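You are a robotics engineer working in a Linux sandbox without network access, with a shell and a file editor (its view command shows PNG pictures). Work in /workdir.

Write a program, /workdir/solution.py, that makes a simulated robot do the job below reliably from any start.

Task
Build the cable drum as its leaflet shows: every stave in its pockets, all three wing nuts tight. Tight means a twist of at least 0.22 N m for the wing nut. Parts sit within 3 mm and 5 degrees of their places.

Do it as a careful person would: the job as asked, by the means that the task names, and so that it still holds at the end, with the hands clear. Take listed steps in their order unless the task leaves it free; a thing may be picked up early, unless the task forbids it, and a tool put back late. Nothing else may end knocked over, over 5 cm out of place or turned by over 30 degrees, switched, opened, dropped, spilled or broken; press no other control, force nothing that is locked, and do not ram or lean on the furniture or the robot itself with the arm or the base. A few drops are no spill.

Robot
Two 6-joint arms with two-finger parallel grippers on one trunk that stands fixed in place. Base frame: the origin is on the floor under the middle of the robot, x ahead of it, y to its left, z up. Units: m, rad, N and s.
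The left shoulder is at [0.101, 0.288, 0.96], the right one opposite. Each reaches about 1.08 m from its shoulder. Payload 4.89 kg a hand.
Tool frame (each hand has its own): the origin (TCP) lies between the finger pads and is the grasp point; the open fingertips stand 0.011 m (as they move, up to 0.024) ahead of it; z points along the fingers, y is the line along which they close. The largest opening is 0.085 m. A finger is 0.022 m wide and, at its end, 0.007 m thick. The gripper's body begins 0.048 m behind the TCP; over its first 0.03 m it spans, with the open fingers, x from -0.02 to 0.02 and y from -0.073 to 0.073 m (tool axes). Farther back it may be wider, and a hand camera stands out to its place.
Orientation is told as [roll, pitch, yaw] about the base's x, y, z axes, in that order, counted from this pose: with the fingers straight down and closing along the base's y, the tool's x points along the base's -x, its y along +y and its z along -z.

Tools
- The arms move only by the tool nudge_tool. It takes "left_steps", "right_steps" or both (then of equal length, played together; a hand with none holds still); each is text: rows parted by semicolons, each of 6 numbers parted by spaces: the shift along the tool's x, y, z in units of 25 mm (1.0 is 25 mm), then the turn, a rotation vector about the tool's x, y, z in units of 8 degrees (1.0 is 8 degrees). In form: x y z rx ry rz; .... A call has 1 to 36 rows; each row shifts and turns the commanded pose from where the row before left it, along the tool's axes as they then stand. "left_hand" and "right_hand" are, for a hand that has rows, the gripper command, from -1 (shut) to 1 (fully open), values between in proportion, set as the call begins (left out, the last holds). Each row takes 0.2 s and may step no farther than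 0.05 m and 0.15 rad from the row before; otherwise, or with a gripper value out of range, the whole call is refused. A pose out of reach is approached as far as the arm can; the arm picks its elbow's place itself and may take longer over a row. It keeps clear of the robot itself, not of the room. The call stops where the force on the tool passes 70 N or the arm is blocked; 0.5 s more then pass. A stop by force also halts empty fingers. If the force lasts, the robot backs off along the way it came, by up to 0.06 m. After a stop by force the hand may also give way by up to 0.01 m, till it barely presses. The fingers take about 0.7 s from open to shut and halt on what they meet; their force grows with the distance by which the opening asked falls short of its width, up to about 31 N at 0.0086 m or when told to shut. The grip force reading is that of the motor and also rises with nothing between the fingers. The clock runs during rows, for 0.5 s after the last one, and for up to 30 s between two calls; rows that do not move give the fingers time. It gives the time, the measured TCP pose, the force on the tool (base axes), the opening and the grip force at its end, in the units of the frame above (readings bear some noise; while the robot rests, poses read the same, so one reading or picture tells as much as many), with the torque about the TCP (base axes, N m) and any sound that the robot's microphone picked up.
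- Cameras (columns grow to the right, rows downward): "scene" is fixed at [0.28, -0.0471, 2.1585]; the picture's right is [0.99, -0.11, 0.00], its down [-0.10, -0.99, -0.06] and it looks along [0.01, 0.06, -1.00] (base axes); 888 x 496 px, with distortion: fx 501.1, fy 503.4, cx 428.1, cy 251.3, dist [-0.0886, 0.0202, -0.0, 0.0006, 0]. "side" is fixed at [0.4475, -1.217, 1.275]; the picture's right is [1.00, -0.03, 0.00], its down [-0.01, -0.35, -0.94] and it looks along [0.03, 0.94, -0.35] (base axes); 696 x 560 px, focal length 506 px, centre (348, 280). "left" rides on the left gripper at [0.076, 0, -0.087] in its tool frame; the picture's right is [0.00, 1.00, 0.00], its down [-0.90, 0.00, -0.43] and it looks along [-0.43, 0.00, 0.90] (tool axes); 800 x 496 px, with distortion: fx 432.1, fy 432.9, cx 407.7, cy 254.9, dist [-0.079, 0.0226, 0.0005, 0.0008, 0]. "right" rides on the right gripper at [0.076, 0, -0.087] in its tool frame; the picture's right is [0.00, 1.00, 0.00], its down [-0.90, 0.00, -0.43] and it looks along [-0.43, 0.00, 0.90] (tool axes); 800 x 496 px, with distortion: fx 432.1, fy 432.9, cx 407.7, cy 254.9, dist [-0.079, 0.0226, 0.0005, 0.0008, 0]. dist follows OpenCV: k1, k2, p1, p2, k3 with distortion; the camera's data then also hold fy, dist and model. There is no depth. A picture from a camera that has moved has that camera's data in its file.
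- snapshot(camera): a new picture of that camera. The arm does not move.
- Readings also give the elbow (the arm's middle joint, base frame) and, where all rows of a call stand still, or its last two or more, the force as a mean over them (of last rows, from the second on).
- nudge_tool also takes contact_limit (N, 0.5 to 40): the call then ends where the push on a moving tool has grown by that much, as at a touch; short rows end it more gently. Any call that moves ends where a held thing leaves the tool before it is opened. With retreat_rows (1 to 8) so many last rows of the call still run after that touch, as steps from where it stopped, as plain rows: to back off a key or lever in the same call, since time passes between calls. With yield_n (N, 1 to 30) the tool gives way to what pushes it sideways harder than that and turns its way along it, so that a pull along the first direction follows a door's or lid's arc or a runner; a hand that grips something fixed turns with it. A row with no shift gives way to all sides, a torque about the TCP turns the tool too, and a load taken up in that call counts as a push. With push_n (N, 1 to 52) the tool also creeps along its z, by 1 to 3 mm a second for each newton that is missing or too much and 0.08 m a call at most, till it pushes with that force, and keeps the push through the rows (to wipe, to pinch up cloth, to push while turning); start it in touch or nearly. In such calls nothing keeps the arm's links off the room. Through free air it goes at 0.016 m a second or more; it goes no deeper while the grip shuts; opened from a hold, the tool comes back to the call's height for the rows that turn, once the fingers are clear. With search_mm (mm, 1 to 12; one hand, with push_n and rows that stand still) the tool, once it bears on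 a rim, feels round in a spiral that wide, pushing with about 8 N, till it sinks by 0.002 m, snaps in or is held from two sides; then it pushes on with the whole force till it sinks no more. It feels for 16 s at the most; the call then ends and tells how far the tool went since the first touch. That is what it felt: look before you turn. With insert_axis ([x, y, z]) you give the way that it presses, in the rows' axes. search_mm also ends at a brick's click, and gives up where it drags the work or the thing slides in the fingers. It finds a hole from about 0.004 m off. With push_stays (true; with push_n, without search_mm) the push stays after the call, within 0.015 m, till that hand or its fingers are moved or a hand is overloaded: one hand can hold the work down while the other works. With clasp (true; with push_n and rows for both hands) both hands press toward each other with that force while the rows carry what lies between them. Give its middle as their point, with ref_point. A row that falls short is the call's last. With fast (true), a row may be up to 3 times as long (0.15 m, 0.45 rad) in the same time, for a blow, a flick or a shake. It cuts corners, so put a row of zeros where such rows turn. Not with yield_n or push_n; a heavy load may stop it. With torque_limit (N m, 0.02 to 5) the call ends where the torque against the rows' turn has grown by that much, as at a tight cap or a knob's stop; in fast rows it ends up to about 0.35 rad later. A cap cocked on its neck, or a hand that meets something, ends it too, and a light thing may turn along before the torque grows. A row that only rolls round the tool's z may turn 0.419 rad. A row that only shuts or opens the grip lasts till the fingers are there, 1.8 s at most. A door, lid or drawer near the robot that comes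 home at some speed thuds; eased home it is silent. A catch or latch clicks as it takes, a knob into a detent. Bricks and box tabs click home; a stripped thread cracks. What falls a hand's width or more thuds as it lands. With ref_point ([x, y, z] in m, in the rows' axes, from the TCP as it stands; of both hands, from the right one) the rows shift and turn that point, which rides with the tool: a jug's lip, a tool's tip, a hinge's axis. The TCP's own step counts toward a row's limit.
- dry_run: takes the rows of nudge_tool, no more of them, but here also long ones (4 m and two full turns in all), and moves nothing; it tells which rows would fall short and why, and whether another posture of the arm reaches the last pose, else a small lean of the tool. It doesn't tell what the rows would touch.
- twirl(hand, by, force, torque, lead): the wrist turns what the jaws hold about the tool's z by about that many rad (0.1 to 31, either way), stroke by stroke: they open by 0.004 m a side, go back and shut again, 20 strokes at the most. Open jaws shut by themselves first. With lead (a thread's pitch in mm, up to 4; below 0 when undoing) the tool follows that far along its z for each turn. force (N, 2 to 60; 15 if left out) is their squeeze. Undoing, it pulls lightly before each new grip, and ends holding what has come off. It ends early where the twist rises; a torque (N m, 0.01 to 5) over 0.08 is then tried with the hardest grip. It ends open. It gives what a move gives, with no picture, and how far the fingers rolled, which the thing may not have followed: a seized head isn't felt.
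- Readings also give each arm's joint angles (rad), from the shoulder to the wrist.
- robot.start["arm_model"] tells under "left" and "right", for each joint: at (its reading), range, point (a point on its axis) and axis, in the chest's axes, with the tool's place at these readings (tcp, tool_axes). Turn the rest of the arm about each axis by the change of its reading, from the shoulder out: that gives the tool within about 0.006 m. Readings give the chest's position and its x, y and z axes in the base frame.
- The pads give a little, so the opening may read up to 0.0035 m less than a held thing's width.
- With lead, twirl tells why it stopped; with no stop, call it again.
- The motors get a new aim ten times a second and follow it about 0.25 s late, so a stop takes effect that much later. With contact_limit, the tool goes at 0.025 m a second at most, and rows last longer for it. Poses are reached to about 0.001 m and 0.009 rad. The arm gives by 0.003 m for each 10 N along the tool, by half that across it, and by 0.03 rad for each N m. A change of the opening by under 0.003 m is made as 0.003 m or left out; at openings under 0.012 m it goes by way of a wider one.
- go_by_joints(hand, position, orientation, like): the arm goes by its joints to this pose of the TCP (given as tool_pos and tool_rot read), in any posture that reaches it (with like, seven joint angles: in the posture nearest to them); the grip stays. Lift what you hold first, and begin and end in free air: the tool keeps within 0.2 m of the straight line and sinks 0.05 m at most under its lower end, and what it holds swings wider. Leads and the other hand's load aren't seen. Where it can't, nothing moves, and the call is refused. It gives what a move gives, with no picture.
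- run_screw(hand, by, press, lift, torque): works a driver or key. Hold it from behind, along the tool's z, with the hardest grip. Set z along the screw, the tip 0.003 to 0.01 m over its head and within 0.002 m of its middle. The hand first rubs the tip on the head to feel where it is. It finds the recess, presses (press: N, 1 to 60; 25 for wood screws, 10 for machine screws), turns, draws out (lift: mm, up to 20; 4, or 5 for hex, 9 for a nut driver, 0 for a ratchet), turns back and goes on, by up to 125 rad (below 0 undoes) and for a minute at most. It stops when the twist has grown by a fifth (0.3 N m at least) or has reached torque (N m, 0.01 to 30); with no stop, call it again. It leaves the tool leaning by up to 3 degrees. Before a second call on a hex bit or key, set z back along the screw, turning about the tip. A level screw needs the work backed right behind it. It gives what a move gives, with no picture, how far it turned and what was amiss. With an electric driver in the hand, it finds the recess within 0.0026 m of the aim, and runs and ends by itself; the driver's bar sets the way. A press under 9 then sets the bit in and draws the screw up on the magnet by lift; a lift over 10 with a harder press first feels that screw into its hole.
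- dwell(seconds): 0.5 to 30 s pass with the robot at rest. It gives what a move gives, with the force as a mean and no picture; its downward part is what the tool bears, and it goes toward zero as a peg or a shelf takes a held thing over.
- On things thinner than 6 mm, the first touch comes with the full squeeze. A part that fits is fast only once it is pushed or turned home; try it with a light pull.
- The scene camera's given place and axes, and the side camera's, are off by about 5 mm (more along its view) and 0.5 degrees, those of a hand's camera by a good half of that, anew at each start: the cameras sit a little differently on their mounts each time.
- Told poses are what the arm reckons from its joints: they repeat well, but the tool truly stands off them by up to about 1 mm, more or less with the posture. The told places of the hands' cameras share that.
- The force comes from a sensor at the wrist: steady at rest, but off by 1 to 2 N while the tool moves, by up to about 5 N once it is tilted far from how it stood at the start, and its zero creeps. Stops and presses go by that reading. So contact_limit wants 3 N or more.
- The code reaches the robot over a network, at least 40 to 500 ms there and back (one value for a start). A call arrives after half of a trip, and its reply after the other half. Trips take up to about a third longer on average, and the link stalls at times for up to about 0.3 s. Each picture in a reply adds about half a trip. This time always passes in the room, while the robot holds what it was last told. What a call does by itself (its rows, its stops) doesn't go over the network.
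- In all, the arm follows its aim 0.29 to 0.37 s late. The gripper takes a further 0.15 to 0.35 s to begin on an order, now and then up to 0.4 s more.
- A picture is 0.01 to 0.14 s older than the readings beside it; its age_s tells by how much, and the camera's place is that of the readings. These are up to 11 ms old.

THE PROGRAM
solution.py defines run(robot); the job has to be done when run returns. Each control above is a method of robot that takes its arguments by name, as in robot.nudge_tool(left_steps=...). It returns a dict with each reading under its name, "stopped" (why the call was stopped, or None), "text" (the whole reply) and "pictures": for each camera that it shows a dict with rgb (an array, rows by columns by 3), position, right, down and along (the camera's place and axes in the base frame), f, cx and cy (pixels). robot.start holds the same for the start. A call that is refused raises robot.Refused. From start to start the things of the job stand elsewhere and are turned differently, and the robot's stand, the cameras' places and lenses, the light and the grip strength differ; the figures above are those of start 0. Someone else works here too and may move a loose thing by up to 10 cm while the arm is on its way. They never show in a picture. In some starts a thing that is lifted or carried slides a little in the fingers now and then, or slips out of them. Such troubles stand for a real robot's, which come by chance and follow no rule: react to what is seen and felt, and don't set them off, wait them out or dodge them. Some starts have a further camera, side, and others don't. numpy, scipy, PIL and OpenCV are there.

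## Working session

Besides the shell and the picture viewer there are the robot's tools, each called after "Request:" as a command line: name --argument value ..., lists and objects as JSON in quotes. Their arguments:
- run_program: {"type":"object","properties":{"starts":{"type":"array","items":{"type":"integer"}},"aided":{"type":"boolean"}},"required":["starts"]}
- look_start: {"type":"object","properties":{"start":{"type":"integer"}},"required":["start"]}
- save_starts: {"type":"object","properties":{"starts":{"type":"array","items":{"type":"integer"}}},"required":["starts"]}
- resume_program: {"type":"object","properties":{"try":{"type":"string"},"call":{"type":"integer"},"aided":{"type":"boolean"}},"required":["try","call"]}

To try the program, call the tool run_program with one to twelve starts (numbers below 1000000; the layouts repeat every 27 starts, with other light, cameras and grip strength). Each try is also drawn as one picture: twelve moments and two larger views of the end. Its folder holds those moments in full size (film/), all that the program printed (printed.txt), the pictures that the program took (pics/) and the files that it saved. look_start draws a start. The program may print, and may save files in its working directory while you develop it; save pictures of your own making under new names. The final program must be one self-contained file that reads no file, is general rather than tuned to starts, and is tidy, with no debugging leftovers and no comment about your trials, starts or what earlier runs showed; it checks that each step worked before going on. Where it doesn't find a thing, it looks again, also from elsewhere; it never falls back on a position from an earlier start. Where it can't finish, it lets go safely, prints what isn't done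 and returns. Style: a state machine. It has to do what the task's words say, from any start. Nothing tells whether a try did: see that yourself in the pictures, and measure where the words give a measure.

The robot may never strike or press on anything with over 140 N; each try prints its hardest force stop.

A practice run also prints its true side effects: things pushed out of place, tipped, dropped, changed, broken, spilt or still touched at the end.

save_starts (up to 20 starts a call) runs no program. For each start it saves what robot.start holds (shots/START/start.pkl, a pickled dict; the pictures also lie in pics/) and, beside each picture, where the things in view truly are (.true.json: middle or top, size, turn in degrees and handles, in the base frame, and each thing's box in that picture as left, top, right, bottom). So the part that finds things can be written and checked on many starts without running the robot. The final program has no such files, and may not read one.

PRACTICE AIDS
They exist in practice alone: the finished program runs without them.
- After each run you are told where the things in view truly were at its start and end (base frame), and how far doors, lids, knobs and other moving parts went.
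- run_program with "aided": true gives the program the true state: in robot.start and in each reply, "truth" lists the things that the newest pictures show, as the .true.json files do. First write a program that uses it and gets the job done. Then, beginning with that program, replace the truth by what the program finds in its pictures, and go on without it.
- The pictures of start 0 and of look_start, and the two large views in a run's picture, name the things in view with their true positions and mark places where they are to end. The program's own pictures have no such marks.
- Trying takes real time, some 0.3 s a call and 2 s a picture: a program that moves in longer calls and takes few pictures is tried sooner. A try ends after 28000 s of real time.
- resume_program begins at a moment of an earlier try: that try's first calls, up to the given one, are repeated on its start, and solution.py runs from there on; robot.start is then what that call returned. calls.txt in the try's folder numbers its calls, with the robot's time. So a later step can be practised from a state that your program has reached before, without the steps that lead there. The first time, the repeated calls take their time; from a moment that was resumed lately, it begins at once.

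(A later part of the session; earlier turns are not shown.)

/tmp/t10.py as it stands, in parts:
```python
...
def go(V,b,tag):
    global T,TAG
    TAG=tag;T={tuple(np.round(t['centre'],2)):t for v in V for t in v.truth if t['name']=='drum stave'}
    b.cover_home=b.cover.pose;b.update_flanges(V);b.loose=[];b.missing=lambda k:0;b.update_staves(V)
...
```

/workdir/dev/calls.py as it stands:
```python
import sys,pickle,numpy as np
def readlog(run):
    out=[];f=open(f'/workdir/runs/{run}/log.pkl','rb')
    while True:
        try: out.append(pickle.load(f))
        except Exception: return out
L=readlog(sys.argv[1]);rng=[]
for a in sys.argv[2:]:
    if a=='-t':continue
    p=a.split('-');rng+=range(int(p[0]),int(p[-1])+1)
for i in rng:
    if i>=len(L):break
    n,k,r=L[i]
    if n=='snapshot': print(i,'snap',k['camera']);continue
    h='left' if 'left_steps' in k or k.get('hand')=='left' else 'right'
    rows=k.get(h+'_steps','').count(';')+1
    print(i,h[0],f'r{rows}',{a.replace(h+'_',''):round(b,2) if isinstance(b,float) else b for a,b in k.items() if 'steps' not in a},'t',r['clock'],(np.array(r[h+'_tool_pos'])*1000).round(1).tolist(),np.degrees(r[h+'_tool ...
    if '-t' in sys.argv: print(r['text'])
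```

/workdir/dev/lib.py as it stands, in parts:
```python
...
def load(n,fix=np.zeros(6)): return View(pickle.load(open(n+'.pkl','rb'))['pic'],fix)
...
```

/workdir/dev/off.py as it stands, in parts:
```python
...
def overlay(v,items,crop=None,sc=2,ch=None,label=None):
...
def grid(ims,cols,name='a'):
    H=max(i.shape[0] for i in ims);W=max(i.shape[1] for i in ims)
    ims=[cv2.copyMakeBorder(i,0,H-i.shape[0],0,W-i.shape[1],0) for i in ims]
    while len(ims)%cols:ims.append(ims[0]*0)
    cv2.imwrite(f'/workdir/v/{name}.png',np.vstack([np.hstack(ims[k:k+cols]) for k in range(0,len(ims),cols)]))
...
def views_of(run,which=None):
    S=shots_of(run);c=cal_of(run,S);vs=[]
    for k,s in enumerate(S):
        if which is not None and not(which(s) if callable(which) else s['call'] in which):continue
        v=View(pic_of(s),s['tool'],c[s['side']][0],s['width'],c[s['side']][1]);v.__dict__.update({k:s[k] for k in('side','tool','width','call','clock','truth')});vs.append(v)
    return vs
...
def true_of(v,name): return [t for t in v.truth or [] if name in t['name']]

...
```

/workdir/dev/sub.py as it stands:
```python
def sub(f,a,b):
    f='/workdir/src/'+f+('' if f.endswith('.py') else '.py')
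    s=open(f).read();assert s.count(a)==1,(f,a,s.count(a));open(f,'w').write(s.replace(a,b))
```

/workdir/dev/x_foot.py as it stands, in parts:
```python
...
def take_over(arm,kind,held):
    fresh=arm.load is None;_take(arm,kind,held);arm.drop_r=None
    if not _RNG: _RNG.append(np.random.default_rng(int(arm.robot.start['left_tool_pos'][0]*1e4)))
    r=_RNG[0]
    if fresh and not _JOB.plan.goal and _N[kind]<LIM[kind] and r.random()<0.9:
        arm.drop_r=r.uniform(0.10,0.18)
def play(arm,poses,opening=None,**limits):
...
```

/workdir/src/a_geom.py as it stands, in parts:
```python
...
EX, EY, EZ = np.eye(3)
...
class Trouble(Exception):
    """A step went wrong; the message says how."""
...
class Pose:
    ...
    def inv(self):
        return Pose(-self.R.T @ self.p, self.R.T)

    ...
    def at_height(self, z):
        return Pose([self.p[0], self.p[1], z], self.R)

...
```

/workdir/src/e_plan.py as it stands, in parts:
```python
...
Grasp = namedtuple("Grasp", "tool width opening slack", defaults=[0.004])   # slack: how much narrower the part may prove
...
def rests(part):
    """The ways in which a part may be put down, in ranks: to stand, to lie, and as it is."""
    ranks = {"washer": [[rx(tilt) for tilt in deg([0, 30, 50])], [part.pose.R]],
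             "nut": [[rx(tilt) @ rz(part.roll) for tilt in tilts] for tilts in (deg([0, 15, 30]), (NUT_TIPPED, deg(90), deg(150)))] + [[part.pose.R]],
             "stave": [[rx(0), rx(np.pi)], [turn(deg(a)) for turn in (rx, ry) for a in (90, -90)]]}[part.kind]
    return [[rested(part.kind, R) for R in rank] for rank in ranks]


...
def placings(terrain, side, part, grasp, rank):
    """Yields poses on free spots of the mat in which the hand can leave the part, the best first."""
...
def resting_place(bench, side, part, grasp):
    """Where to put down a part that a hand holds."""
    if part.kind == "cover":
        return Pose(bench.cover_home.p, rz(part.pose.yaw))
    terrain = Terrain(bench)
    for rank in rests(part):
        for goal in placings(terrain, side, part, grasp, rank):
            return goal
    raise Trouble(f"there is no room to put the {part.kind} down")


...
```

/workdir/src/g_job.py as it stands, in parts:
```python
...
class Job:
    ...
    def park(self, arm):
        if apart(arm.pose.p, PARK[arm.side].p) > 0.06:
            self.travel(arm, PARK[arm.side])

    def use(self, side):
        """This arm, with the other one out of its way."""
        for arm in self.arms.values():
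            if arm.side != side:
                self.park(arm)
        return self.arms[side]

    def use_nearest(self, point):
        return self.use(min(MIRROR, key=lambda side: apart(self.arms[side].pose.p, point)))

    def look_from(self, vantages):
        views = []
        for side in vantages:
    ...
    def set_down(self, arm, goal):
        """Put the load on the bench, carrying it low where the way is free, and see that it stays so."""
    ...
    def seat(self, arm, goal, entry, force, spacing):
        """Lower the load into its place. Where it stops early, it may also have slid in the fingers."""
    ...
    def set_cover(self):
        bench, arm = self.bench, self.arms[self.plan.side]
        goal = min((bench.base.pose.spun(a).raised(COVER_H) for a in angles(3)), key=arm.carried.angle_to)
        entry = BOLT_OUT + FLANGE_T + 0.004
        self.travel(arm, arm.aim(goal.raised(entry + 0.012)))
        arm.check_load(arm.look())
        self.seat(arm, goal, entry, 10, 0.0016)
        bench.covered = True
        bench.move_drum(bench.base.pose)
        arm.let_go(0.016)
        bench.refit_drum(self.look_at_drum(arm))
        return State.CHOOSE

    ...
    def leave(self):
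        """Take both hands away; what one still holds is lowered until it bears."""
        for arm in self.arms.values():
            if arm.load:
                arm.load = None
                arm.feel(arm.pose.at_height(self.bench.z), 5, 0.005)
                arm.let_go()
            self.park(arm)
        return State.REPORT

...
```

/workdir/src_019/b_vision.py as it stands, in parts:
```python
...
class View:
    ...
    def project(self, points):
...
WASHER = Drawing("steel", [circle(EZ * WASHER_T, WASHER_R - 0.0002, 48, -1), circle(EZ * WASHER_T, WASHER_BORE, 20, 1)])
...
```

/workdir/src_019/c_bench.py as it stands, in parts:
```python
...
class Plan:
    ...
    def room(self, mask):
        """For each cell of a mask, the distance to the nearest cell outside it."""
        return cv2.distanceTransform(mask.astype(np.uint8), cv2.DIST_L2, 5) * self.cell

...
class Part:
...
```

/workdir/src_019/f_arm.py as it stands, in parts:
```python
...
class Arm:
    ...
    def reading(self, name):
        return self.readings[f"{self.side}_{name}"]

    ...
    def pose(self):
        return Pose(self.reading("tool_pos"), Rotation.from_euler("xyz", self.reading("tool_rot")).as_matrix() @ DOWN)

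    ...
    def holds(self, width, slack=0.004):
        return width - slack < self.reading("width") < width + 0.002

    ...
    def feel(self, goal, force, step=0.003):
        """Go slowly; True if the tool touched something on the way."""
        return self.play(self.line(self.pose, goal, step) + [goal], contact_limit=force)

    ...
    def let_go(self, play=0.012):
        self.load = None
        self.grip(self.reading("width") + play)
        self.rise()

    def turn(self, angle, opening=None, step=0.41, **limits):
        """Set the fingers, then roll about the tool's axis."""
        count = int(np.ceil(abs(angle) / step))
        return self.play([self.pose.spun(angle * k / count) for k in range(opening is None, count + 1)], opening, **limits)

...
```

```bash
cd /workdir; awk '/^\[29[0-9]\]|^\[3[0-2][0-9]\]|\[(29|30|31|32)[0-9]\]/' runs/023_start119/debug.txt | grep -v "track <lambda>\|track find_cover\|track fit_nut" | cut -c1-250 | uniq | head -60; python3 dev/calls.py 023_start119 316-330 | cut -c1-260
```

```text
     [291] feel True off [-0.5  0.2  6.1] F [-0.5, -0.1, 0.6] w 0.0281 load [790.8 -19.7 852.8]
[293] PICK t 589.0 real 1134 left washer [677.4 262.2 738.7] [0. 0. 0.] grasp [677.4 262.2 764. ] [180.   0. 180.] 0.028
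     [295] track refit d [ 0.3 -0.2  0. ] ang 0.0 sup 0.90 61
     [295] refit washer moved [ 0.3 -0.2  0. ] to [677.8 262.  738.7] [0. 0. 0.]
     [296] feel False off [-0.4  0.  -0.1] F [-0.3, 0.6, -0.5] w 0.0411 load 
[298] SET_WASHER t 598.7 real 1148
     [300] track check_load d [-0.   0.5  0. ] ang 0.0 sup 0.61 33
     [300] held [-0.7 -0.  25.3] [-180.   -0. -180.]
     [300] track find_bolt d [-0.2  0.9  0. ] ang 0.0 sup 0.71 24
     [300] tip [-0.4  0.5  0. ]
     [304] feel True off [-0.2 -0.2  5.9] F [-0.2, 0.6, 0.0] w 0.0278 load [743.8  53.5 852.6]
[306] PICK t 612.7 real 1175 left washer [751.  399.8 738.7] [0. 0. 0.] grasp [751.  399.8 764. ] [180.   0. -60.] 0.028
     [308] track refit d [ 0.3 -0.2  0. ] ang 0.0 sup 0.90 61
     [308] refit washer moved [ 0.3 -0.2  0. ] to [751.3 399.6 738.7] [0. 0. 0.]
     [309] feel False off [ 0.5 -0.5  0.7] F [-0.4, 0.3, -0.8] w 0.0407 load 
[312] SET_WASHER t 623.9 real 1194
     [315] track check_load d [-0.1 -0.2  0.1] ang 0.1 sup 0.62 34
     [315] held [-0.2  0.1 25.1] [-179.9   -0.1  -60. ]
     [315] track find_bolt d [0. 0. 0.] ang 0.0 sup 0.72 23
     [315] tip [-0.2 -0.4  0. ]
     [317] feel True off [0.2 0.2 5.8] F [-0.5, 0.1, -0.2] w 0.0281 load [704.8 -24.3 852.6]
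[319] PICK t 640.6 real 1233 left nut [635.7 333.3 747.3] [90.   0.  64.3] grasp [648.8 327.  763.7] [180.    0.  -25.7] 0.038 goal [693.1 326.  743. ] [ 30.    0.  112.5]
     [322] track refit d [ 0.2 -0.6  0. ] ang 0.0 sup 0.88 67
     [322] refit nut moved [-0.8  0.4  0. ] to [634.9 333.7 747.3] [90.   0.  64.3]
     [323] feel False off [ 0.3  0.1 -0.5] F [-0.3, 0.1, -0.7] w 0.05 load 
[325] STAGE t 658.8 real 1260
!! [326] STAGE: the nut has slipped
[326] RECOVER t 667.0 real 1275
!! [326] RECOVER: there is no room to put the nut down
[326] RECOVER t 667.0 real 1275
!! [326] RECOVER: there is no room to put the nut down
[326] RECOVER t 667.0 real 1275
!! [326] RECOVER: there is no room to put the nut down
[326] RECOVER t 667.0 real 1275
!! [326] RECOVER: there is no room to put the nut down
[326] RECOVER t 667.0 real 1275
!! [326] RECOVER: there is no room to put the nut down
[326] RECOVER t 667.0 real 1275
!! [326] RECOVER: there is no room to put the nut down
[326] RECOVER t 667.0 real 1275
!! [326] RECOVER: there is no room to put the nut down
[326] RECOVER t 667.0 real 1275
!! [326] RECOVER: there is no room to put the nut down
[326] RECOVER t 667.0 real 1275
!! [326] RECOVER: there is no room to put the nut down
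[326] RECOVER t 667.0 real 1275
!! [326] RECOVER: there is no room to put the nut down
[326] RECOVER t 667.0 real 1275
!! [326] RECOVER: there is no room to put the nut down
[326] RECOVER t 667.0 real 1275
!! [326] RECOVER: there is no room to put the nut down
[326] RECOVER t 667.0 real 1275
!! [326] RECOVER: there is no room to put the nut down
[326] RECOVER t 667.0 real 1275
!! [326] RECOVER: there is no room to put the nut down
[326] RECOVER t 667.0 real 1275
!! [326] RECOVER: there is no room to put the nut down
[326] RECOVER t 667.0 real 1275
!! [326] RECOVER: there is no room to put the nut down
[326] RECOVER t 667.0 real 1275
316 l r2 {} t 634.9 [704.6, -24.2, 899.1] [-0.3, 0.3, -146.9] F [0.0, 0.4, -0.7] T [-0.07, 0.0, 0.01] w 0.0281 20.5  
317 l r11 {'contact_limit': 5} t 637.7 [704.9, -24.1, 877.7] [0.0, -0.1, -147.4] F [-0.5, 0.1, -0.2] T [-0.05, -0.05, 0.01] w 0.0281 20.8 stopped in row 11 (left hand): the force on the tool changed by as much as was asked; the commanded pose now lies on the r
318 l r1 {'hand': -0.1} t 639.0 [704.9, -24.0, 877.7] [0.0, -0.1, -147.4] F [-0.2, 0.1, -0.4] T [-0.03, -0.04, 0.02] w 0.0381 0.1  
319 l r5 {} t 640.6 [704.8, -24.0, 922.9] [0.0, -0.1, -147.4] F [-0.2, 0.3, -1.2] T [-0.06, -0.02, 0.01] w 0.0381 0.0  
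320 l r36 {'hand': 0.18} t 649.1 [654.6, 289.7, 935.8] [-0.2, 0.2, 122.7] F [-0.2, 0.4, -1.0] T [-0.06, -0.06, 0.0] w 0.05 0.0  
321 l r9 {'hand': 0.18} t 651.6 [648.1, 326.7, 808.9] [0.2, -0.2, 154.0] F [0.0, 0.4, -0.9] T [-0.05, -0.01, 0.02] w 0.05 0.0  
322 snap left
323 l r11 {'contact_limit': 6} t 655.0 [648.3, 327.5, 763.2] [0.2, -0.2, 154.5] F [-0.3, 0.1, -0.7] T [-0.02, -0.04, 0.02] w 0.05 0.0  
324 l r1 {'hand': -1.0} t 657.1 [648.4, 327.7, 763.3] [0.1, -0.2, 154.5] F [-0.1, -0.1, -0.8] T [-0.02, -0.02, 0.02] w 0.0381 20.4  
325 l r5 {} t 658.8 [648.3, 327.8, 808.4] [0.1, -0.2, 154.5] F [-0.2, 0.7, -1.5] T [-0.09, -0.03, 0.0] w 0.0381 21.2  
326 l r36 {} t 667.0 [683.1, 324.1, 809.2] [35.8, 44.1, -111.4] F [-3.5, 0.5, 0.3] T [-0.07, -0.26, -0.2] w 0.0263 0.2 stopped in row 36 (left hand): the held thing left the tool; the commanded pose is now the measured one 
327 l r16 {'contact_limit': 5} t 670.6 [683.1, 324.3, 763.1] [35.9, 44.1, -111.4] F [-2.8, 0.9, 1.1] T [-0.12, -0.25, -0.24] w 0.0 15.2 stopped in row 12 (left hand): the force on the tool changed by as much as was asked; the commanded pose now lies on the row
328 l r1 {'hand': -0.72} t 671.9 [683.2, 324.1, 764.2] [36.1, 44.1, -111.2] F [-2.7, 0.2, 3.3] T [-0.12, -0.26, -0.23] w 0.0126 0.1  
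329 l r5 {} t 673.6 [670.1, 338.3, 804.1] [35.9, 44.0, -111.4] F [-3.0, 0.9, -0.1] T [-0.08, -0.27, -0.24] w 0.0118 0.0  
330 l r24 {} t 679.1 [479.5, 419.0, 1060.4] [0.2, 0.1, 0.1] F [0.5, 0.6, -1.0] T [-0.1, 0.07, 0.0] w 0.0118 0.2  
```

```bash
cd /workdir; for r in 117 120 122 118; do echo == $r; grep -v "^  " runs/023_start$r/debug.txt | grep -v "stave\|SET_STAVE" | awk -F'[][]' '$2>=0' | cut -c1-215 | grep -B3 -A4 "not where\|STAGE: \|does not\|missed\|No wash" ; done | head -150
```

```text
== 117
[434] SET_WASHER t 1033.0 real 1869
[440] PICK t 1046.3 real 1892 left nut [754.6 207.5 747.5] [  90.   -18.  -120.3] grasp [742.1 214.8 763.9] [180.    0.  149.7] 0.038 goal [739.1 262.  743.2] [ 28.8  -8.9 128.2]
[447] STAGE t 1060.3 real 1908
!! [451] STAGE: the nut has slipped
[451] RECOVER t 1069.6 real 1924
!! [459] RECOVER: the nut is not where it was
[459] RECOVER t 1081.9 real 1946
[460] SURVEY t 1084.2 real 1949
[478] PICK t 1115.9 real 2017 left nut [720.5 257.4 738.9] [ 0.   0.  15.1] grasp [720.5 257.4 766.8] [180.    0.  105.1] 0.038
[483] START_NUT t 1141.5 real 2048
== 120
[235] SIGHT_BOLTS t 491.5 real 1033
[238] PICK t 512.2 real 1057 right cover [ 810.1 -254.7  783.1] [0.  0.  0.3] grasp [ 810.1 -254.7  808.7] [ 180.    0. -150.] 0.04
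[244] SET_COVER t 524.3 real 1075
!! [309] SET_COVER: the cover does not go into its place
[309] RECOVER t 617.1 real 1315
[317] SURVEY t 630.4 real 1349
[333] SIGHT_BOLTS t 653.4 real 1409
[336] PICK t 672.3 real 1437 right cover [ 810.5 -256.6  783.1] [ 0.   0.  48.3] grasp [ 810.5 -256.6  808.7] [ 180.    0. -150.] 0.04
--
[411] SURVEY t 823.7 real 1679
[427] PICK t 848.0 real 1730 left washer [688.4 454.1 739.3] [0. 0. 0.] grasp [688.4 454.1 764.6] [ 180.    0. -150.] 0.028
[435] SET_WASHER t 874.1 real 1752
!! [442] No washer is in sight and in reach; the drum is drawn aside.
[442] MOVE_BASE t 887.3 real 1774 right [-0.0252 -0.0436  0.134 ] [ 0.8557 -0.0616  0.7543]
[449] SURVEY t 911.5 real 1808
[482] PICK t 979.6 real 1932 left washer [760.6 150.7 739.3] [0. 0. 0.] grasp [760.6 150.7 764.6] [180.   0. 170.] 0.028 goal [750.  274.  739.3] [0. 0. 0.]
!! [484] PICK: the washer is not where it was
[484] RECOVER t 997.9 real 1951
[485] SURVEY t 1000.1 real 1953
[501] PICK t 1025.1 real 2009 left washer [760.9 151.  739.3] [0. 0. 0.] grasp [760.9 151.  764.6] [180.   0. 170.] 0.028 goal [750.  272.  739.3] [0. 0. 0.]
!! [503] PICK: the washer is not where it was
[503] RECOVER t 1041.3 real 2029
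[504] SURVEY t 1043.5 real 2032
[538] PICK t 1115.8 real 2180 left washer [760.8 151.4 739.3] [0. 0. 0.] grasp [760.8 151.4 764.6] [180.   0. 180.] 0.028 goal [750.  274.  739.3] [0. 0. 0.]
!! [540] PICK: the washer is not where it was
[540] RECOVER t 1133.4 real 2197
[541] SURVEY t 1135.6 real 2200
[557] PICK t 1160.8 real 2247 left washer [761.5 150.9 739.3] [0. 0. 0.] grasp [758.4 150.9 766.7] [180. -15.   0.] 0.028 goal [750.  274.  739.3] [ 0.   0.  22.5]
[562] STAGE t 1184.8 real 2273
--
!! [631] SET_WASHER: the washer has slipped
[631] RECOVER t 1327.3 real 2493
[633] SURVEY t 1331.1 real 2497
!! [667] No washer is in sight and in reach; the drum is drawn aside.
[667] MOVE_BASE t 1402.9 real 2623 right [-0.0252 -0.0436  0.134 ] [ 0.8108 -0.047   0.7543]
[677] SURVEY t 1443.5 real 2671
[694] PICK t 1470.0 real 2722 left washer [719.5 108.4 739.3] [0. 0. 0.] grasp [719.5 111.5 766.7] [180. -15. -90.] 0.028 goal [752.  270.  739.3] [ 0.   0.  22.5]
[699] STAGE t 1493.9 real 2747
--
[743] PICK t 1586.8 real 2901 left nut [842.4 177.8 747.9] [ 90.    0.  172.1] grasp [844.4 192.1 764.3] [180.    0.   82.1] 0.038 goal [742.  286.9 743.6] [30.   0.  22.5]
[745] PICK t 1590.8 real 2908 left nut [844.  178.1 747.9] [ 90.   18.  179.2] grasp [844.2 192.6 764.2] [180.    0.   89.2] 0.038 goal [742.  286.9 743.6] [28.8  8.9  6.8]
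[752] STAGE t 1605.5 real 2928
!! [753] STAGE: the nut has slipped
[753] RECOVER t 1613.6 real 2940
[761] SURVEY t 1625.6 real 2962
[779] PICK t 1658.8 real 3025 left nut [731.2 284.6 739.3] [  0.    0.  147.9] grasp [731.2 284.6 767.2] [ 180.     0.  -122.1] 0.038
[784] START_NUT t 1686.0 real 3051
== 122
[433] STAGE t 954.0 real 1776
[441] PICK t 965.1 real 1796 right nut [ 680.  -249.   748.1] [ 90.   18.  111.7] grasp [ 693.5 -243.6  764.5] [180.    0.   21.7] 0.038 goal [ 695.1 -246.   743.8] [28.8  8.9 96.8]
[449] STAGE t 984.5 real 1817
!! [453] STAGE: the nut has slipped
[453] RECOVER t 992.1 real 1831
!! [461] RECOVER: the nut is not where it was
[461] RECOVER t 1004.8 real 1852
[462] SURVEY t 1007.1 real 1854
[480] PICK t 1037.0 real 1916 right nut [ 676.1 -258.   739.5] [ 0.   0.  29.3] grasp [ 676.1 -258.   767.4] [180.    0.  119.3] 0.038
[486] START_NUT t 1063.4 real 1940
== 118
[505] PICK t 1179.7 real 2241 left washer [698.3 255.8 739.5] [0. 0. 0.] grasp [698.3 255.8 764.9] [180.   0. -90.] 0.028
[510] SET_WASHER t 1189.3 real 2253
[517] PICK t 1202.7 real 2279 left nut [640.2 206.5 748.1] [90.   0.  16.3] grasp [645.1 189.8 766.5] [180.  -15.  106.3] 0.038 goal [692.8 256.  743.8] [30.  0. 90.]
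!! [519] PICK: the nut is not where it was
[519] RECOVER t 1206.9 real 2286
[520] SURVEY t 1209.1 real 2288
[538] PICK t 1236.9 real 2345 left nut [720.6 239.1 748.1] [ 90.  -18.   77.1] grasp [734.7 235.8 764.5] [180.    0.  -12.9] 0.038 goal [725.1 264.  743.8] [28.8 -8.9 83.2]
[545] STAGE t 1266.2 real 2377
!! [549] STAGE: the nut has slipped
[549] RECOVER t 1272.9 real 2390
!! [550] RECOVER: the nut has slipped
[550] RECOVER t 1281.0 real 2401
[552] SURVEY t 1284.1 real 2404
```

```bash
cd /workdir; python3 dev/calls.py 023_start117 444-460 | cut -c1-200; echo; python3 dev/calls.py 023_start122 448-454 | cut -c1-200; echo;  python3 dev/calls.py 023_start120 750-761 | cut -c1-200; echo;  python3 dev/calls.py 023_start118 544-552 | cut -c1-200; echo;  python3 dev/calls.py 023_start116 37-44 | cut -c1-200; grep "^\[3[0-9]\] PICK" runs/023_start116/debug.txt
```

```text
444 l r8 {'contact_limit': 4} t 1055.2 [742.5, 214.0, 760.5] [0.0, -0.1, -29.6] F [0.0, -1.2, 0.3] T [0.11, 0.03, 0.04] w 0.05 0.4 stopped in row 5 (left hand): the force on the tool changed by as muc
445 l r2 {} t 1056.4 [742.4, 214.0, 761.7] [0.1, -0.1, -29.5] F [-0.4, -1.4, -0.6] T [0.14, -0.05, 0.05] w 0.05 0.1  
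446 l r1 {'hand': -1.0} t 1058.5 [742.5, 214.2, 762.6] [0.0, -0.1, -29.6] F [-1.0, -1.1, 1.6] T [0.13, -0.05, 0.05] w 0.0371 30.9  
447 l r5 {} t 1060.3 [742.4, 214.1, 806.8] [-0.1, 0.2, -29.6] F [-0.2, -1.4, -1.4] T [0.12, 0.0, 0.03] w 0.0371 30.6  
448 l r19 {} t 1064.9 [732.9, 259.5, 808.0] [-0.2, 60.2, -157.4] F [-1.9, -3.6, 1.2] T [0.15, -0.01, 0.4] w 0.0371 30.9  
449 snap left
450 l r3 {} t 1067.1 [734.1, 260.4, 778.9] [-2.1, 59.5, -160.1] F [-1.9, -3.8, 1.3] T [0.15, 0.0, 0.41] w 0.0371 30.8  
451 l r9 {'contact_limit': 5} t 1069.6 [734.2, 259.4, 761.4] [-2.9, 59.5, -161.3] F [-2.0, -4.0, 3.2] T [0.13, 0.05, 0.41] w 0.0037 26.4 stopped in row 8 (left hand): the held thing left the tool; the
452 l r12 {} t 1073.0 [732.4, 264.3, 807.9] [6.1, 59.8, -161.2] F [-1.5, -2.8, 1.1] T [0.13, -0.01, 0.4] w 0.0037 26.2  
453 snap left
454 l r3 {} t 1075.1 [733.5, 262.4, 779.4] [6.1, 59.8, -160.7] F [-1.6, -2.9, 1.1] T [0.14, 0.0, 0.39] w 0.0037 26.3  
455 l r9 {'contact_limit': 5} t 1077.5 [733.3, 261.5, 761.5] [6.3, 59.4, -160.8] F [-0.7, -3.4, 2.0] T [0.16, 0.0, 0.44] w 0.0037 26.2 stopped in row 8 (left hand): the force on the tool changed by as
456 l r2 {} t 1078.7 [733.3, 261.5, 761.5] [6.3, 59.4, -160.8] F [-1.1, -3.3, 1.4] T [0.15, -0.01, 0.43] w 0.0037 26.1  
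457 l r1 {'hand': -0.63} t 1080.1 [733.3, 261.2, 761.9] [6.3, 59.4, -160.8] F [-1.5, -3.3, 1.8] T [0.12, -0.03, 0.39] w 0.016 0.1  
458 l r5 {} t 1081.9 [732.4, 263.4, 807.0] [6.3, 59.4, -160.8] F [-1.7, -2.9, 0.8] T [0.12, -0.07, 0.35] w 0.016 0.1  
459 snap left
460 l r5 {} t 1084.2 [731.3, 266.7, 851.2] [6.2, 59.4, -160.8] F [-1.8, -3.0, 1.0] T [0.14, -0.07, 0.38] w 0.016 0.1  

448 r r1 {'hand': -1.0} t 982.7 [692.4, -244.1, 763.3] [0.1, 0.1, -157.9] F [-0.8, -1.0, 2.8] T [0.05, -0.18, 0.02] w 0.0371 42.0  
449 r r5 {} t 984.5 [692.2, -244.3, 807.8] [0.1, 0.1, -157.9] F [-0.6, -0.1, -0.4] T [0.01, -0.08, 0.0] w 0.0371 41.9  
450 r r9 {} t 987.1 [689.3, -247.9, 809.0] [0.0, 59.8, -157.5] F [-2.1, 2.2, 0.5] T [-0.23, -0.05, -0.32] w 0.0371 41.6  
451 snap right
452 r r4 {} t 989.7 [689.1, -248.3, 778.1] [-1.4, 59.9, -159.2] F [-2.1, 2.0, 0.7] T [-0.23, -0.04, -0.29] w 0.0371 42.1  
453 r r9 {'contact_limit': 5} t 992.1 [689.9, -249.2, 761.7] [-1.0, 60.0, -158.7] F [-2.1, 2.3, 1.5] T [-0.24, -0.05, -0.33] w 0.0036 37.3 stopped in row 9 (right hand): the force on the tool changed 
454 r r12 {} t 995.6 [692.1, -253.0, 808.4] [-9.9, 59.9, -158.5] F [-2.2, 1.2, 0.6] T [-0.17, -0.05, -0.24] w 0.0036 37.2  

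750 l r2 {} t 1601.5 [844.6, 192.9, 762.0] [0.2, 0.0, -91.3] F [0.3, 0.0, -0.3] T [-0.01, 0.03, 0.01] w 0.05 0.1  
751 l r1 {'hand': -1.0} t 1603.7 [844.1, 192.7, 762.9] [0.1, 0.0, -91.3] F [1.1, -0.3, 1.9] T [0.04, 0.05, 0.02] w 0.0372 33.6  
752 l r5 {} t 1605.5 [844.4, 192.7, 807.4] [0.0, 0.0, -91.3] F [0.0, 0.2, -0.3] T [-0.02, -0.01, -0.01] w 0.0372 33.5  
753 l r36 {} t 1613.6 [740.0, 292.4, 808.5] [-0.1, 60.1, 112.3] F [2.2, -0.1, -0.5] T [-0.05, 0.14, -0.21] w 0.0153 34.2  
754 l r8 {} t 1616.2 [731.9, 280.4, 809.1] [-9.0, 60.0, 157.6] F [1.8, -2.1, -0.8] T [0.22, 0.05, 0.31] w 0.0153 33.7  
755 snap left
756 l r4 {} t 1618.8 [733.1, 283.7, 777.6] [-9.1, 60.0, 157.5] F [2.0, -2.0, -0.3] T [0.2, 0.13, 0.3] w 0.0153 34.5  
757 l r9 {'contact_limit': 5} t 1621.1 [733.9, 283.6, 762.3] [-9.0, 60.0, 157.5] F [2.9, -1.8, 1.1] T [0.17, 0.15, 0.29] w 0.0153 33.8 stopped in row 8 (left hand): the force on the tool changed by as
758 l r2 {} t 1622.4 [733.9, 283.6, 762.3] [-9.1, 60.0, 157.5] F [2.5, -1.9, 0.7] T [0.18, 0.17, 0.3] w 0.0153 33.7  
759 l r1 {'hand': -0.36} t 1623.8 [734.0, 283.8, 762.6] [-9.0, 60.0, 157.6] F [2.3, -1.8, 0.3] T [0.17, 0.14, 0.26] w 0.0276 0.2  
760 l r5 {} t 1625.6 [732.7, 280.7, 807.7] [-9.1, 60.0, 157.5] F [1.8, -2.0, -0.8] T [0.19, 0.03, 0.28] w 0.0276 0.1  
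761 snap left

544 l r1 {'hand': -1.0} t 1264.5 [734.6, 236.1, 763.4] [0.2, 0.2, 167.6] F [0.4, -0.7, 1.8] T [0.11, 0.09, 0.0] w 0.0371 40.8  
545 l r5 {} t 1266.2 [734.9, 236.0, 807.2] [0.2, 0.2, 167.6] F [0.0, 0.3, -1.3] T [-0.04, -0.01, -0.02] w 0.0371 41.3  
546 l r9 {} t 1268.7 [719.7, 266.4, 809.5] [0.1, 59.7, 157.6] F [-0.3, 0.2, -3.1] T [-0.07, -0.32, -0.13] w 0.0371 41.0  
547 snap left
548 l r3 {} t 1270.6 [719.8, 266.2, 779.7] [0.1, 59.6, 157.6] F [-1.2, 0.2, -2.2] T [-0.04, -0.29, -0.07] w 0.0371 41.2  
549 l r9 {'contact_limit': 5} t 1272.9 [720.2, 266.4, 764.4] [0.0, 60.0, 156.9] F [-0.4, -0.3, -2.8] T [-0.05, -0.32, -0.06] w 0.0254 0.1 stopped in row 9 (left hand): the force on the tool changed by
550 l r36 {} t 1281.0 [720.0, 263.4, 935.1] [58.3, -11.9, -80.9] F [0.0, -0.2, -2.3] T [0.07, -0.26, -0.07] w 0.0 33.9  
551 l r1 {'hand': -0.81} t 1282.4 [720.0, 263.3, 935.1] [58.4, -11.9, -80.9] F [0.0, -0.5, -2.6] T [0.11, -0.3, -0.03] w 0.0082 0.0  
552 l r5 {} t 1284.1 [686.3, 245.8, 959.9] [58.4, -11.9, -80.9] F [0.2, -0.2, -2.7] T [0.08, -0.29, -0.08] w 0.0082 0.1  

37 l r1 {'hand': -1.0} t 87.2 [733.2, 143.5, 764.3] [-0.1, -0.2, -15.0] F [-0.1, 0.1, 0.4] T [-0.01, 0.0, 0.0] w 0.038 32.0  
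38 l r5 {} t 88.9 [733.2, 143.3, 808.9] [-0.1, -0.1, -15.0] F [0.0, -0.1, -0.4] T [0.01, 0.0, -0.01] w 0.0377 31.8  
39 l r35 {} t 96.6 [695.0, 421.4, 809.7] [-0.4, 60.3, 179.9] F [-1.4, -1.1, -0.9] T [0.06, -0.17, 0.09] w 0.0377 31.6  
40 snap left
41 l r3 {} t 98.7 [695.3, 421.8, 780.3] [-5.5, 57.1, 173.1] F [-1.6, -1.0, -0.6] T [0.05, -0.19, 0.06] w 0.0368 0.0  
42 l r9 {'contact_limit': 5} t 99.2 [695.3, 421.9, 780.0] [-5.5, 57.1, 173.1] F [-1.7, -1.0, -0.7] T [0.06, -0.21, 0.07] w 0.0 24.5 stopped in row 1 (left hand): the held thing left the tool; the comm
43 l r1 {'hand': -0.81} t 100.5 [695.2, 421.6, 779.5] [-5.5, 57.1, 173.0] F [-1.5, -1.2, -1.0] T [0.07, -0.23, 0.1] w 0.0081 0.1  
44 l r5 {} t 102.2 [695.0, 419.7, 825.1] [-5.5, 57.1, 173.1] F [-1.7, -1.2, -1.5] T [0.07, -0.29, 0.09] w 0.0081 0.0  
[33] PICK t 77.4 real 183 left nut [747.2 140.4 747.7] [  90.     0.  -105.3] grasp [733.2 144.3 764.1] [-180.     0.   164.7] 0.038 goal [702.8 422.  743.4] [30.  0. 90.]
```

```bash
cd /workdir; awk '/^\[235\] SIGHT/,/^\[36[0-9]\] PICK/' runs/023_start120/debug.txt | grep -v "track <lambda>\|track find_cover\|track fit_nut\|track <listcomp>\|track check_load" | cut -c1-190 | head -80
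```

```text
[235] SIGHT_BOLTS t 491.5 real 1033
     [238] drum [746.2   5.9 754.3] [ 0.   0.  47.9]
[238] PICK t 512.2 real 1057 right cover [ 810.1 -254.7  783.1] [0.  0.  0.3] grasp [ 810.1 -254.7  808.7] [ 180.    0. -150.] 0.04
     [240] track refit d [0.2 0.6 0. ] ang 0.3 sup 0.62 70
     [240] refit cover moved [0.2 0.6 0. ] to [ 810.3 -254.1  783.1] [0.  0.  0.1]
     [241] feel False off [0.8 0.5 0.4] F [-0.2, 0.8, 0.1] w 0.0603 load 
[244] SET_COVER t 524.3 real 1075
     [246] held [-0.8 -0.  25.4] [ 180.     0.1 -150.8]
     [248] feel True off [ 0.1  0.5 20.8] F [0.0, 2.8, -3.6] w 0.0384 load [746.4   6.4 868.2]
     [249] held [-0.5  0.1 25.1] [ 180.    -1.4 -151.6]
     [253] feel True off [ 0.2  0.3 40.1] F [-0.1, -0.3, -2.4] w 0.0368 load [748.    6.  887.4]
     [254] held [-0.5  0.1 25.8] [-179.7   -1.2 -157.8]
     [257] feel True off [-0.3 -0.5 21.4] F [-0.2, -0.3, -2.8] w 0.0368 load [746.7   6.9 868.7]
     [258] held [-0.5  0.1 25.8] [-179.7   -1.3 -157.7]
     [262] feel True off [ 0.1  0.4 21.1] F [0.5, -0.2, -1.3] w 0.0368 load [745.3   7.8 868.4]
     [263] held [-0.4  0.1 25.7] [ 179.9   -2.2 -157.6]
     [267] feel True off [ 0.1  0.7 17.6] F [0.5, 0.9, -5.3] w 0.0368 load [744.8   6.6 864.9]
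     [268] held [-0.4  0.1 25.7] [ 179.9   -2.2 -157.6]
     [271] feel True off [ 0.4 -0.2 21.4] F [0.0, 0.6, -2.1] w 0.0368 load [745.6   4.4 868.7]
     [272] held [-0.4  0.1 25.5] [ 179.5   -2.2 -157.5]
     [275] feel True off [ 0.6 -0.1 21.7] F [3.5, 0.2, -1.6] w 0.0368 load [743.6   5.8 869. ]
     [276] held [-0.4 -0.  25.5] [ 179.4   -2.1 -157.4]
     [279] feel True off [ 0.6 -0.4 21.6] F [-0.6, -0.7, -3.0] w 0.0368 load [744.    7.1 868.9]
     [280] held [-0.3 -0.  25.5] [ 179.4   -2.1 -157.5]
     [285] feel True off [ 0.6  0.3 21.7] F [-0.7, 0.0, -3.7] w 0.0368 load [744.    4.6 869. ]
     [286] held [-0.5  0.1 25.5] [ 179.4   -2.1 -157.5]
     [290] feel True off [-0.1  0.3 39.6] F [-0.7, -0.9, -1.5] w 0.0368 load [746.9   4.9 887. ]
     [291] held [-0.3  0.  25.4] [ 179.2   -2.3 -157.5]
     [294] feel True off [ 0.2 -0.3 39.8] F [0.7, 0.6, -2.6] w 0.0368 load [744.9   2.8 887.1]
     [295] held [-0.3  0.  25.4] [ 179.2   -2.3 -157.5]
     [300] feel True off [ 0.8 -0.2 39.9] F [-1.0, -0.5, -0.9] w 0.0368 load [745.4   8.5 887.2]
     [301] held [-0.3  0.  25.4] [ 179.2   -2.3 -157.5]
     [304] feel True off [-0.2  0.2 39.6] F [-0.7, 0.2, -1.7] w 0.0368 load [746.1   9.3 886.9]
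     [305] held [-0.3  0.  25.4] [ 179.2   -2.3 -157.5]
     [308] feel True off [ 0.4  0.4 39.8] F [-1.2, 0.0, -0.9] w 0.0368 load [746.6   3.1 887.1]
     [309] held [-0.3  0.  25.4] [ 179.2   -2.3 -157.5]
!! [309] SET_COVER: the cover does not go into its place
[309] RECOVER t 617.1 real 1315
     [311] held [-0.3 -0.  25.4] [ 179.2   -2.3 -157.5]
     [313] feel True off [ 0.9 -0.4  7.9] F [-0.5, 0.1, -2.6] w 0.0368 load [ 811.4 -255.5  782.6]
     [317] track refit d [-0.4  0.2  0. ] ang 0.0 sup 1.00 110
     [317] refit cover moved [-0.4  0.2  0. ] to [ 811.  -255.3  782.7] [ 0.   0.  48.3]
[317] SURVEY t 630.4 real 1349
     [333] drum [744.3   4.4 754.3] [ 0.   0.  48.1]
     [333] UPDATE 7 z 739.3 
        base [744.3   4.4 754.3] [ 0.   0.  48.1] 
        cover [ 810.5 -256.6  783.1] [ 0.   0.  48.3] 
        rack [875.7 335.  739.3] [ 0.  0. 90.] 
        washer [735.4 335.  743.3] [0. 0. 0.] 
        washer [684.7 296.7 743.3] [0. 0. 0.] 
        washer [688.6 454.6 743.3] [0. 0. 0.] 
        nut [754.3 445.3 747.9] [ 90.    0.  -70.7] 
        nut [717.3 211.7 747.9] [ 90.    0.  -75.9] 
        nut [844.1 188.2 747.9] [ 90.   18.  178.3] 
        staves 0 {0, 1, 2, 3, 4, 5, 6, 7, 8} False set() set() set() set()
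[333] SIGHT_BOLTS t 653.4 real 1409
     [336] drum [744.4   4.5 754.3] [ 0.  0. 48.]
[336] PICK t 672.3 real 1437 right cover [ 810.5 -256.6  783.1] [ 0.   0.  48.3] grasp [ 810.5 -256.6  808.7] [ 180.    0. -150.] 0.04
     [338] track refit d [0.1 0.6 0. ] ang 0.1 sup 0.57 63
     [338] refit cover moved [0.1 0.6 0. ] to [ 810.6 -256.1  783.1] [ 0.   0.  48.2]
     [339] feel False off [0.2 0.3 0.8] F [-0.4, 0.3, 0.6] w 0.0603 load 
[341] SET_COVER t 682.8 real 1457
     [343] held [-0.1 -0.  26.2] [179.9  -0.  157.8]
     [347] feel True off [ 0.6  0.2 18.6] F [1.3, 2.0, -5.4] w 0.0368 load [745.    4.9 865.9]
     [348] held [-0.1  0.2 25.8] [-179.6   -0.9  158. ]
     [351] feel True off [-0.1 -0.3 38.9] F [-0.7, 0.7, -4.6] w 0.0368 load [745.9   4.2 886.3]
     [352] held [ 0.3 -0.1 25.8] [-178.8   -4.5  157.4]
     [356] feel True off [-0.2  0.6 39.7] F [0.3, 0.6, -1.9] w 0.0368 load [745.    6.5 887. ]
     [357] held [ 0.3 -0.1 25.9] [-178.8   -4.5  157.4]
     [361] feel True off [ 0.2  0.2 21.6] F [-1.3, -1.7, -1.2] w 0.0368 load [743.8   6.1 868.9]
     [362] held [ 0.3 -0.  25.9] [-178.8   -4.6  157.4]
     [366] feel True off [0.7 0.4 6.4] F [-0.4, 0.1, -1.9] w 0.0368 load [743.5   4.9 853.7]
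     [366] drum [744.4   4.5 754.3] [ 0.  0. 48.]
     [370] drum [743.7   4.6 754.3] [ 0.  0. 48.]
[370] PICK t 726.7 real 1567 left washer [684.7 296.7 739.3] [0. 0. 0.] grasp [684.7 296.7 764.6] [180.   0. 150.] 0.028
     [373] track refit d [-0.3  0.5  0. ] ang 0.0 sup 0.93 63
     [373] refit washer moved [-0.3  0.5  0. ] to [684.4 297.2 739.3] [0. 0. 0.]
     [374] feel False off [ 0.3 -0.1 -0. ] F [0.2, 0.1, 0.0] w 0.04 load 
[378] SET_WASHER t 743.4 real 1579
!! DROP washer [379] [737. 153. 936.]
```

```bash
cd /workdir; for d in runs/01[5-8]_* runs/021_* runs/023_*; do [ -f $d/debug.txt ] && awk -v d=$d '/^\[[0-9]+\] /{inc=($2=="SET_COVER"); if(inc) printf "%s%s:", (n++?"\n":""), d} inc&&/ feel /{gsub(/[][]/," "); printf " %.0f", $NF-853.3} inc&&/^!!/{printf " !!"} END{if(n)print ""}' $d/debug.txt; done; echo; for d in runs/01[5-8]_* runs/021_* runs/023_*; do [ -f $d/debug.txt ] && grep -h "^!! \[" $d/debug.txt | sed 's/^!! \[[0-9]*\] //' | uniq; done | sort | uniq -c | sort -rn | cut -c1-150 | head -40
```

```text
runs/016_start48: 0
runs/016_start50: 0
runs/016_start51: 0
runs/016_start52: -0
runs/017_start29: -1
runs/017_start32: !! !!
runs/017_start32: -0
runs/017_start37: 12 2
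runs/017_start40: 0
runs/018_start30: !! !!
runs/018_start30: 5 16 32 5 16 16 16 34 34 34 34 34 34 34 !!
runs/018_start30: 1
runs/018_start34: -0
runs/018_start41: !! !!
runs/018_start41: 15 34 -0
runs/021_start104: -0
runs/021_start108: 0
runs/021_start110: 1
runs/021_start111: -0
runs/021_start112: 1
runs/021_start113: -0
runs/021_start114: -0
runs/021_start115: -0
runs/023_start116: -0
runs/023_start117: 1
runs/023_start118: !!
runs/023_start118: 0
runs/023_start119: -0
runs/023_start120: 15 34 15 15 12 15 16 16 16 34 34 34 34 34 !!
runs/023_start120: 13 33 34 16 0
runs/023_start121: -0
runs/023_start122: 12 2
runs/023_start123: -1

     13 START_NUT: the nut has slipped
     13 SET_WASHER: the washer has slipped
     13 SET_STAVE: the stave has slipped
      8 The drum is built.
      8 STAGE: the nut has slipped
      7 PICK: the washer has slipped
      7 PICK: the nut is not where it was
      5 PICK: the nut has slipped
      4 STAGE: the washer has slipped
      4 SET_COVER: the cover has slipped
      4 RECOVER: the nut is not where it was
      3 STAGE: the stave is not where it was
      3 PICK: the washer is not where it was
      3 CHOOSE: no washer is in sight and in reach
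      3 CHOOSE: no nut is in sight and in reach
      2 START_NUT: the nut sits askew in the fingers
      2 STAGE: the nut is not where it was
      2 SET_COVER: the cover does not go into its place
      2 RECOVER: the stave has slipped
      2 PICK: the stave has slipped
      2 PICK: the fingers missed the nut
      2 PICK: the fingers met something on their way down
      2 Not done: 0 staves, 0 top flange, 1 washers and 3 nuts are not in place; 3 nuts are not tight.
      2 Not done: 0 staves, 0 top flange, 0 washers and 1 nuts are not in place; 3 nuts are not tight.
      2 No washer is in sight and in reach; the drum is drawn aside.
      2 CHOOSE: no stave is in sight and in reach
      1 STAGE: the stave has slipped
      1 SET_STAVE: the stave does not go into its place
      1 RECOVER: there is no room to put the nut down
      1 RECOVER: the nut has slipped
      1 RECOVER: the cover has slipped
      1 PICK: the stave is not where it was
      1 PICK: the fingers missed the washer
      1 PICK: the cover is not where it was
      1 PICK: stopped in row 1 (left hand): the held thing left the tool; the commanded pose is now the measured one
      1 Not done: 0 staves, 0 top flange, 0 washers and 3 nuts are not in place; 3 nuts are not tight.
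```

```bash
cd /workdir; python3 - <<'E'
exec(open('dev/sub.py').read())
sub('g_job','''        for arm in self.arms.values():
            if arm.load and arm.reading("width") > 0.003:
                part = Part(arm.load.kind, arm.carried)
                arm.take_over(part.kind, arm.pose.inv() @ part.pose)
                self.set_down(arm, resting_place(self.bench, arm.side, part, Grasp(arm.pose, arm.load.width, arm.load.width + 0.012)))
            elif arm.load or arm.reading("finger_force") > 5:
                arm.let_go(0.008)
''','''        for arm in self.arms.values():
            if arm.load and arm.regrip():
                grasp = Grasp(arm.pose, arm.load.width, arm.load.width + 0.012)
                if goal := resting_place(self.bench, arm.side, Part(arm.load.kind, arm.carried), grasp):
                    self.set_down(arm, goal)
                else:
                    arm.lay_down(self.bench.z)
            elif arm.reading("finger_force") > 5:
                arm.let_go(0.008)
''')
sub('g_job','''        """Take both hands away; what one still holds is lowered until it bears."""
        for arm in self.arms.values():
            if arm.load:
                arm.load = None
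                arm.feel(arm.pose.at_height(self.bench.z), 5, 0.005)
                arm.let_go()
            self.park(arm)
''','''        """Take both hands away, empty."""
        for arm in self.arms.values():
            if arm.load and arm.regrip():
                arm.lay_down(self.bench.z)
            self.park(arm)
''')
sub('f_arm','''    def turn(self, angle''','''    def regrip(self):
        """Let the fingers finish closing after a slip; whether they still hold the load."""
        load, self.load = self.load, None
        self.play([self.pose] * 3, 0)
        if self.reading("width") > 0.003:
            self.take_over(load.kind, load.held)
        return self.load is not None

    def lay_down(self, ground):
        """Lower the load where it is until it bears, and let it go."""
        self.load = None
        self.feel(self.pose.at_height(ground), 5, 0.005)
        self.let_go()

    def turn(self, angle''')
sub('e_plan','''    """Where to put down a part that a hand holds."""''','''    """Where to put down a part that a hand holds, if need be with the fingertips touching first; None if there is no room."""''')
sub('e_plan','''    for rank in rests(part):
        for goal in placings(terrain, side, part, grasp, rank):
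            return goal
    raise Trouble(f"there is no room to put the {part.kind} down")
''','''    for overhang, rank in itertools.product((0, 0.004, 0.008), rests(part)):
        for goal in placings(terrain, side, part, grasp._replace(tool=grasp.tool @ Pose(EZ * -overhang)), rank):
            return goal
    return None
''')
sub('g_job','self.seat(arm, goal, entry, 10, 0.0016)','self.seat(arm, goal, entry, 10, 0.0011)')
E
grep -n "resting_place" src/*.py; grep -h "finger_force\|w 0.0 " <(python3 dev/calls.py 023_start118 1-700) | cut -c1-170 | head -12
```

```text
src/e_plan.py:222:def resting_place(bench, side, part, grasp):
src/g_job.py:208:            self.plan = Transfer(side, cover, grasp, resting_place(bench, side, cover, grasp))
src/g_job.py:451:                if goal := resting_place(self.bench, arm.side, Part(arm.load.kind, arm.carried), grasp):
209 r r5 {} t 419.6 [810.0, -355.2, 852.8] [0.2, 0.0, -0.1] F [-0.4, 0.2, -0.1] T [-0.01, -0.06, 0.02] w 0.0 33.7  
253 l r1 {'hand': -1.0} t 510.5 [716.8, 168.2, 935.2] [0.1, -0.1, 15.7] F [0.1, 0.9, -0.6] T [-0.13, 0.04, 0.0] w 0.0 26.8  
310 l r1 {'hand': -1.0} t 677.6 [754.7, 113.9, 936.7] [0.0, 0.2, 52.3] F [0.5, 0.7, 0.1] T [-0.1, 0.09, 0.0] w 0.0 34.1  
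365 l r3 {} t 827.2 [754.2, 114.2, 904.9] [0.1, 0.2, -149.9] F [0.0, -0.1, -0.3] T [0.02, -0.03, -0.02] w 0.0 30.6 stopped in row 3 (left hand): the held thing left the t
420 l r1 {'hand': -1.0} t 972.5 [754.8, 115.0, 903.7] [0.2, -0.2, -150.0] F [0.0, -0.2, -0.9] T [0.02, 0.01, -0.03] w 0.0 32.1  
550 l r36 {} t 1281.0 [720.0, 263.4, 935.1] [58.3, -11.9, -80.9] F [0.0, -0.2, -2.3] T [0.07, -0.26, -0.07] w 0.0 33.9  
577 l r1 {'hand': -1.0} t 1342.0 [738.1, 95.7, 935.8] [-0.1, -0.1, 124.0] F [0.6, 0.5, -0.5] T [-0.07, 0.09, 0.01] w 0.0 33.4  
604 l r1 {'hand': -1.0} t 1399.2 [741.9, 96.8, 906.4] [0.1, -0.1, -56.1] F [0.2, 0.2, -1.2] T [-0.03, 0.01, -0.02] w 0.0 33.8  
629 l r1 {'hand': -1.0} t 1452.4 [740.7, 97.0, 905.2] [-0.2, -0.3, -55.6] F [0.4, -0.5, -1.0] T [0.08, 0.04, -0.01] w 0.0 33.6  
```

```bash
cd /workdir; export OMP_NUM_THREADS=1; grep "\[\(484\|503\|540\|559\)\]" runs/023_start120/debug.txt | cut -c1-200; python3 - <<'E'
exec(open('/workdir/dev/off.py').read())
vs=views_of('023_start120',[484,503,540,559])
P=Pose((0.7608,0.151,0.7393))
ims=[]
for v in vs:
    c=v.project(P.p[None])[0];print(v.call,c,[ (t['name'],t['centre']) for t in true_of(v,'washer')])
    ims.append(overlay(v,[(WASHER,P)],(c[0]-100,c[1]-90,c[0]+100,c[1]+90),3,label=v.call))
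grid(ims,2)
E
```

```text
     [484] track refit d [ 0.6 -0.1  0. ] ang 0.0 sup 0.24 14
!! [484] PICK: the washer is not where it was
[484] RECOVER t 997.9 real 1951
     [503] track refit d [0.3 0.1 0. ] ang 0.0 sup 0.31 18
!! [503] PICK: the washer is not where it was
[503] RECOVER t 1041.3 real 2029
     [540] track refit d [0.7 0.  0. ] ang 0.0 sup 0.29 17
!! [540] PICK: the washer is not where it was
[540] RECOVER t 1133.4 real 2197
     [559] track refit d [-0.3 -0.4  0. ] ang 0.0 sup 0.54 37
     [559] refit washer moved [-2.3 -0.4  0. ] to [759.3 150.5 739.3] [0. 0. 0.]
484 [419.3836 256.7991] [('thick washer', [0.759, 0.151, 0.749]), ('thick washer', [0.738, 0.153, 0.744]), ('thick washer', [0.856, -0.021, 0.858])]
503 [418.8998 257.2993] [('thick washer', [0.759, 0.151, 0.749]), ('thick washer', [0.738, 0.153, 0.744]), ('thick washer', [0.856, -0.021, 0.858])]
540 [420.2728 252.1698] [('thick washer', [0.759, 0.151, 0.749]), ('thick washer', [0.738, 0.153, 0.744]), ('thick washer', [0.856, -0.021, 0.858])]
559 [420.5303 286.904 ] [('thick washer', [0.759, 0.151, 0.749]), ('thick washer', [0.738, 0.153, 0.744]), ('thick washer', [0.856, -0.021, 0.858])]
```

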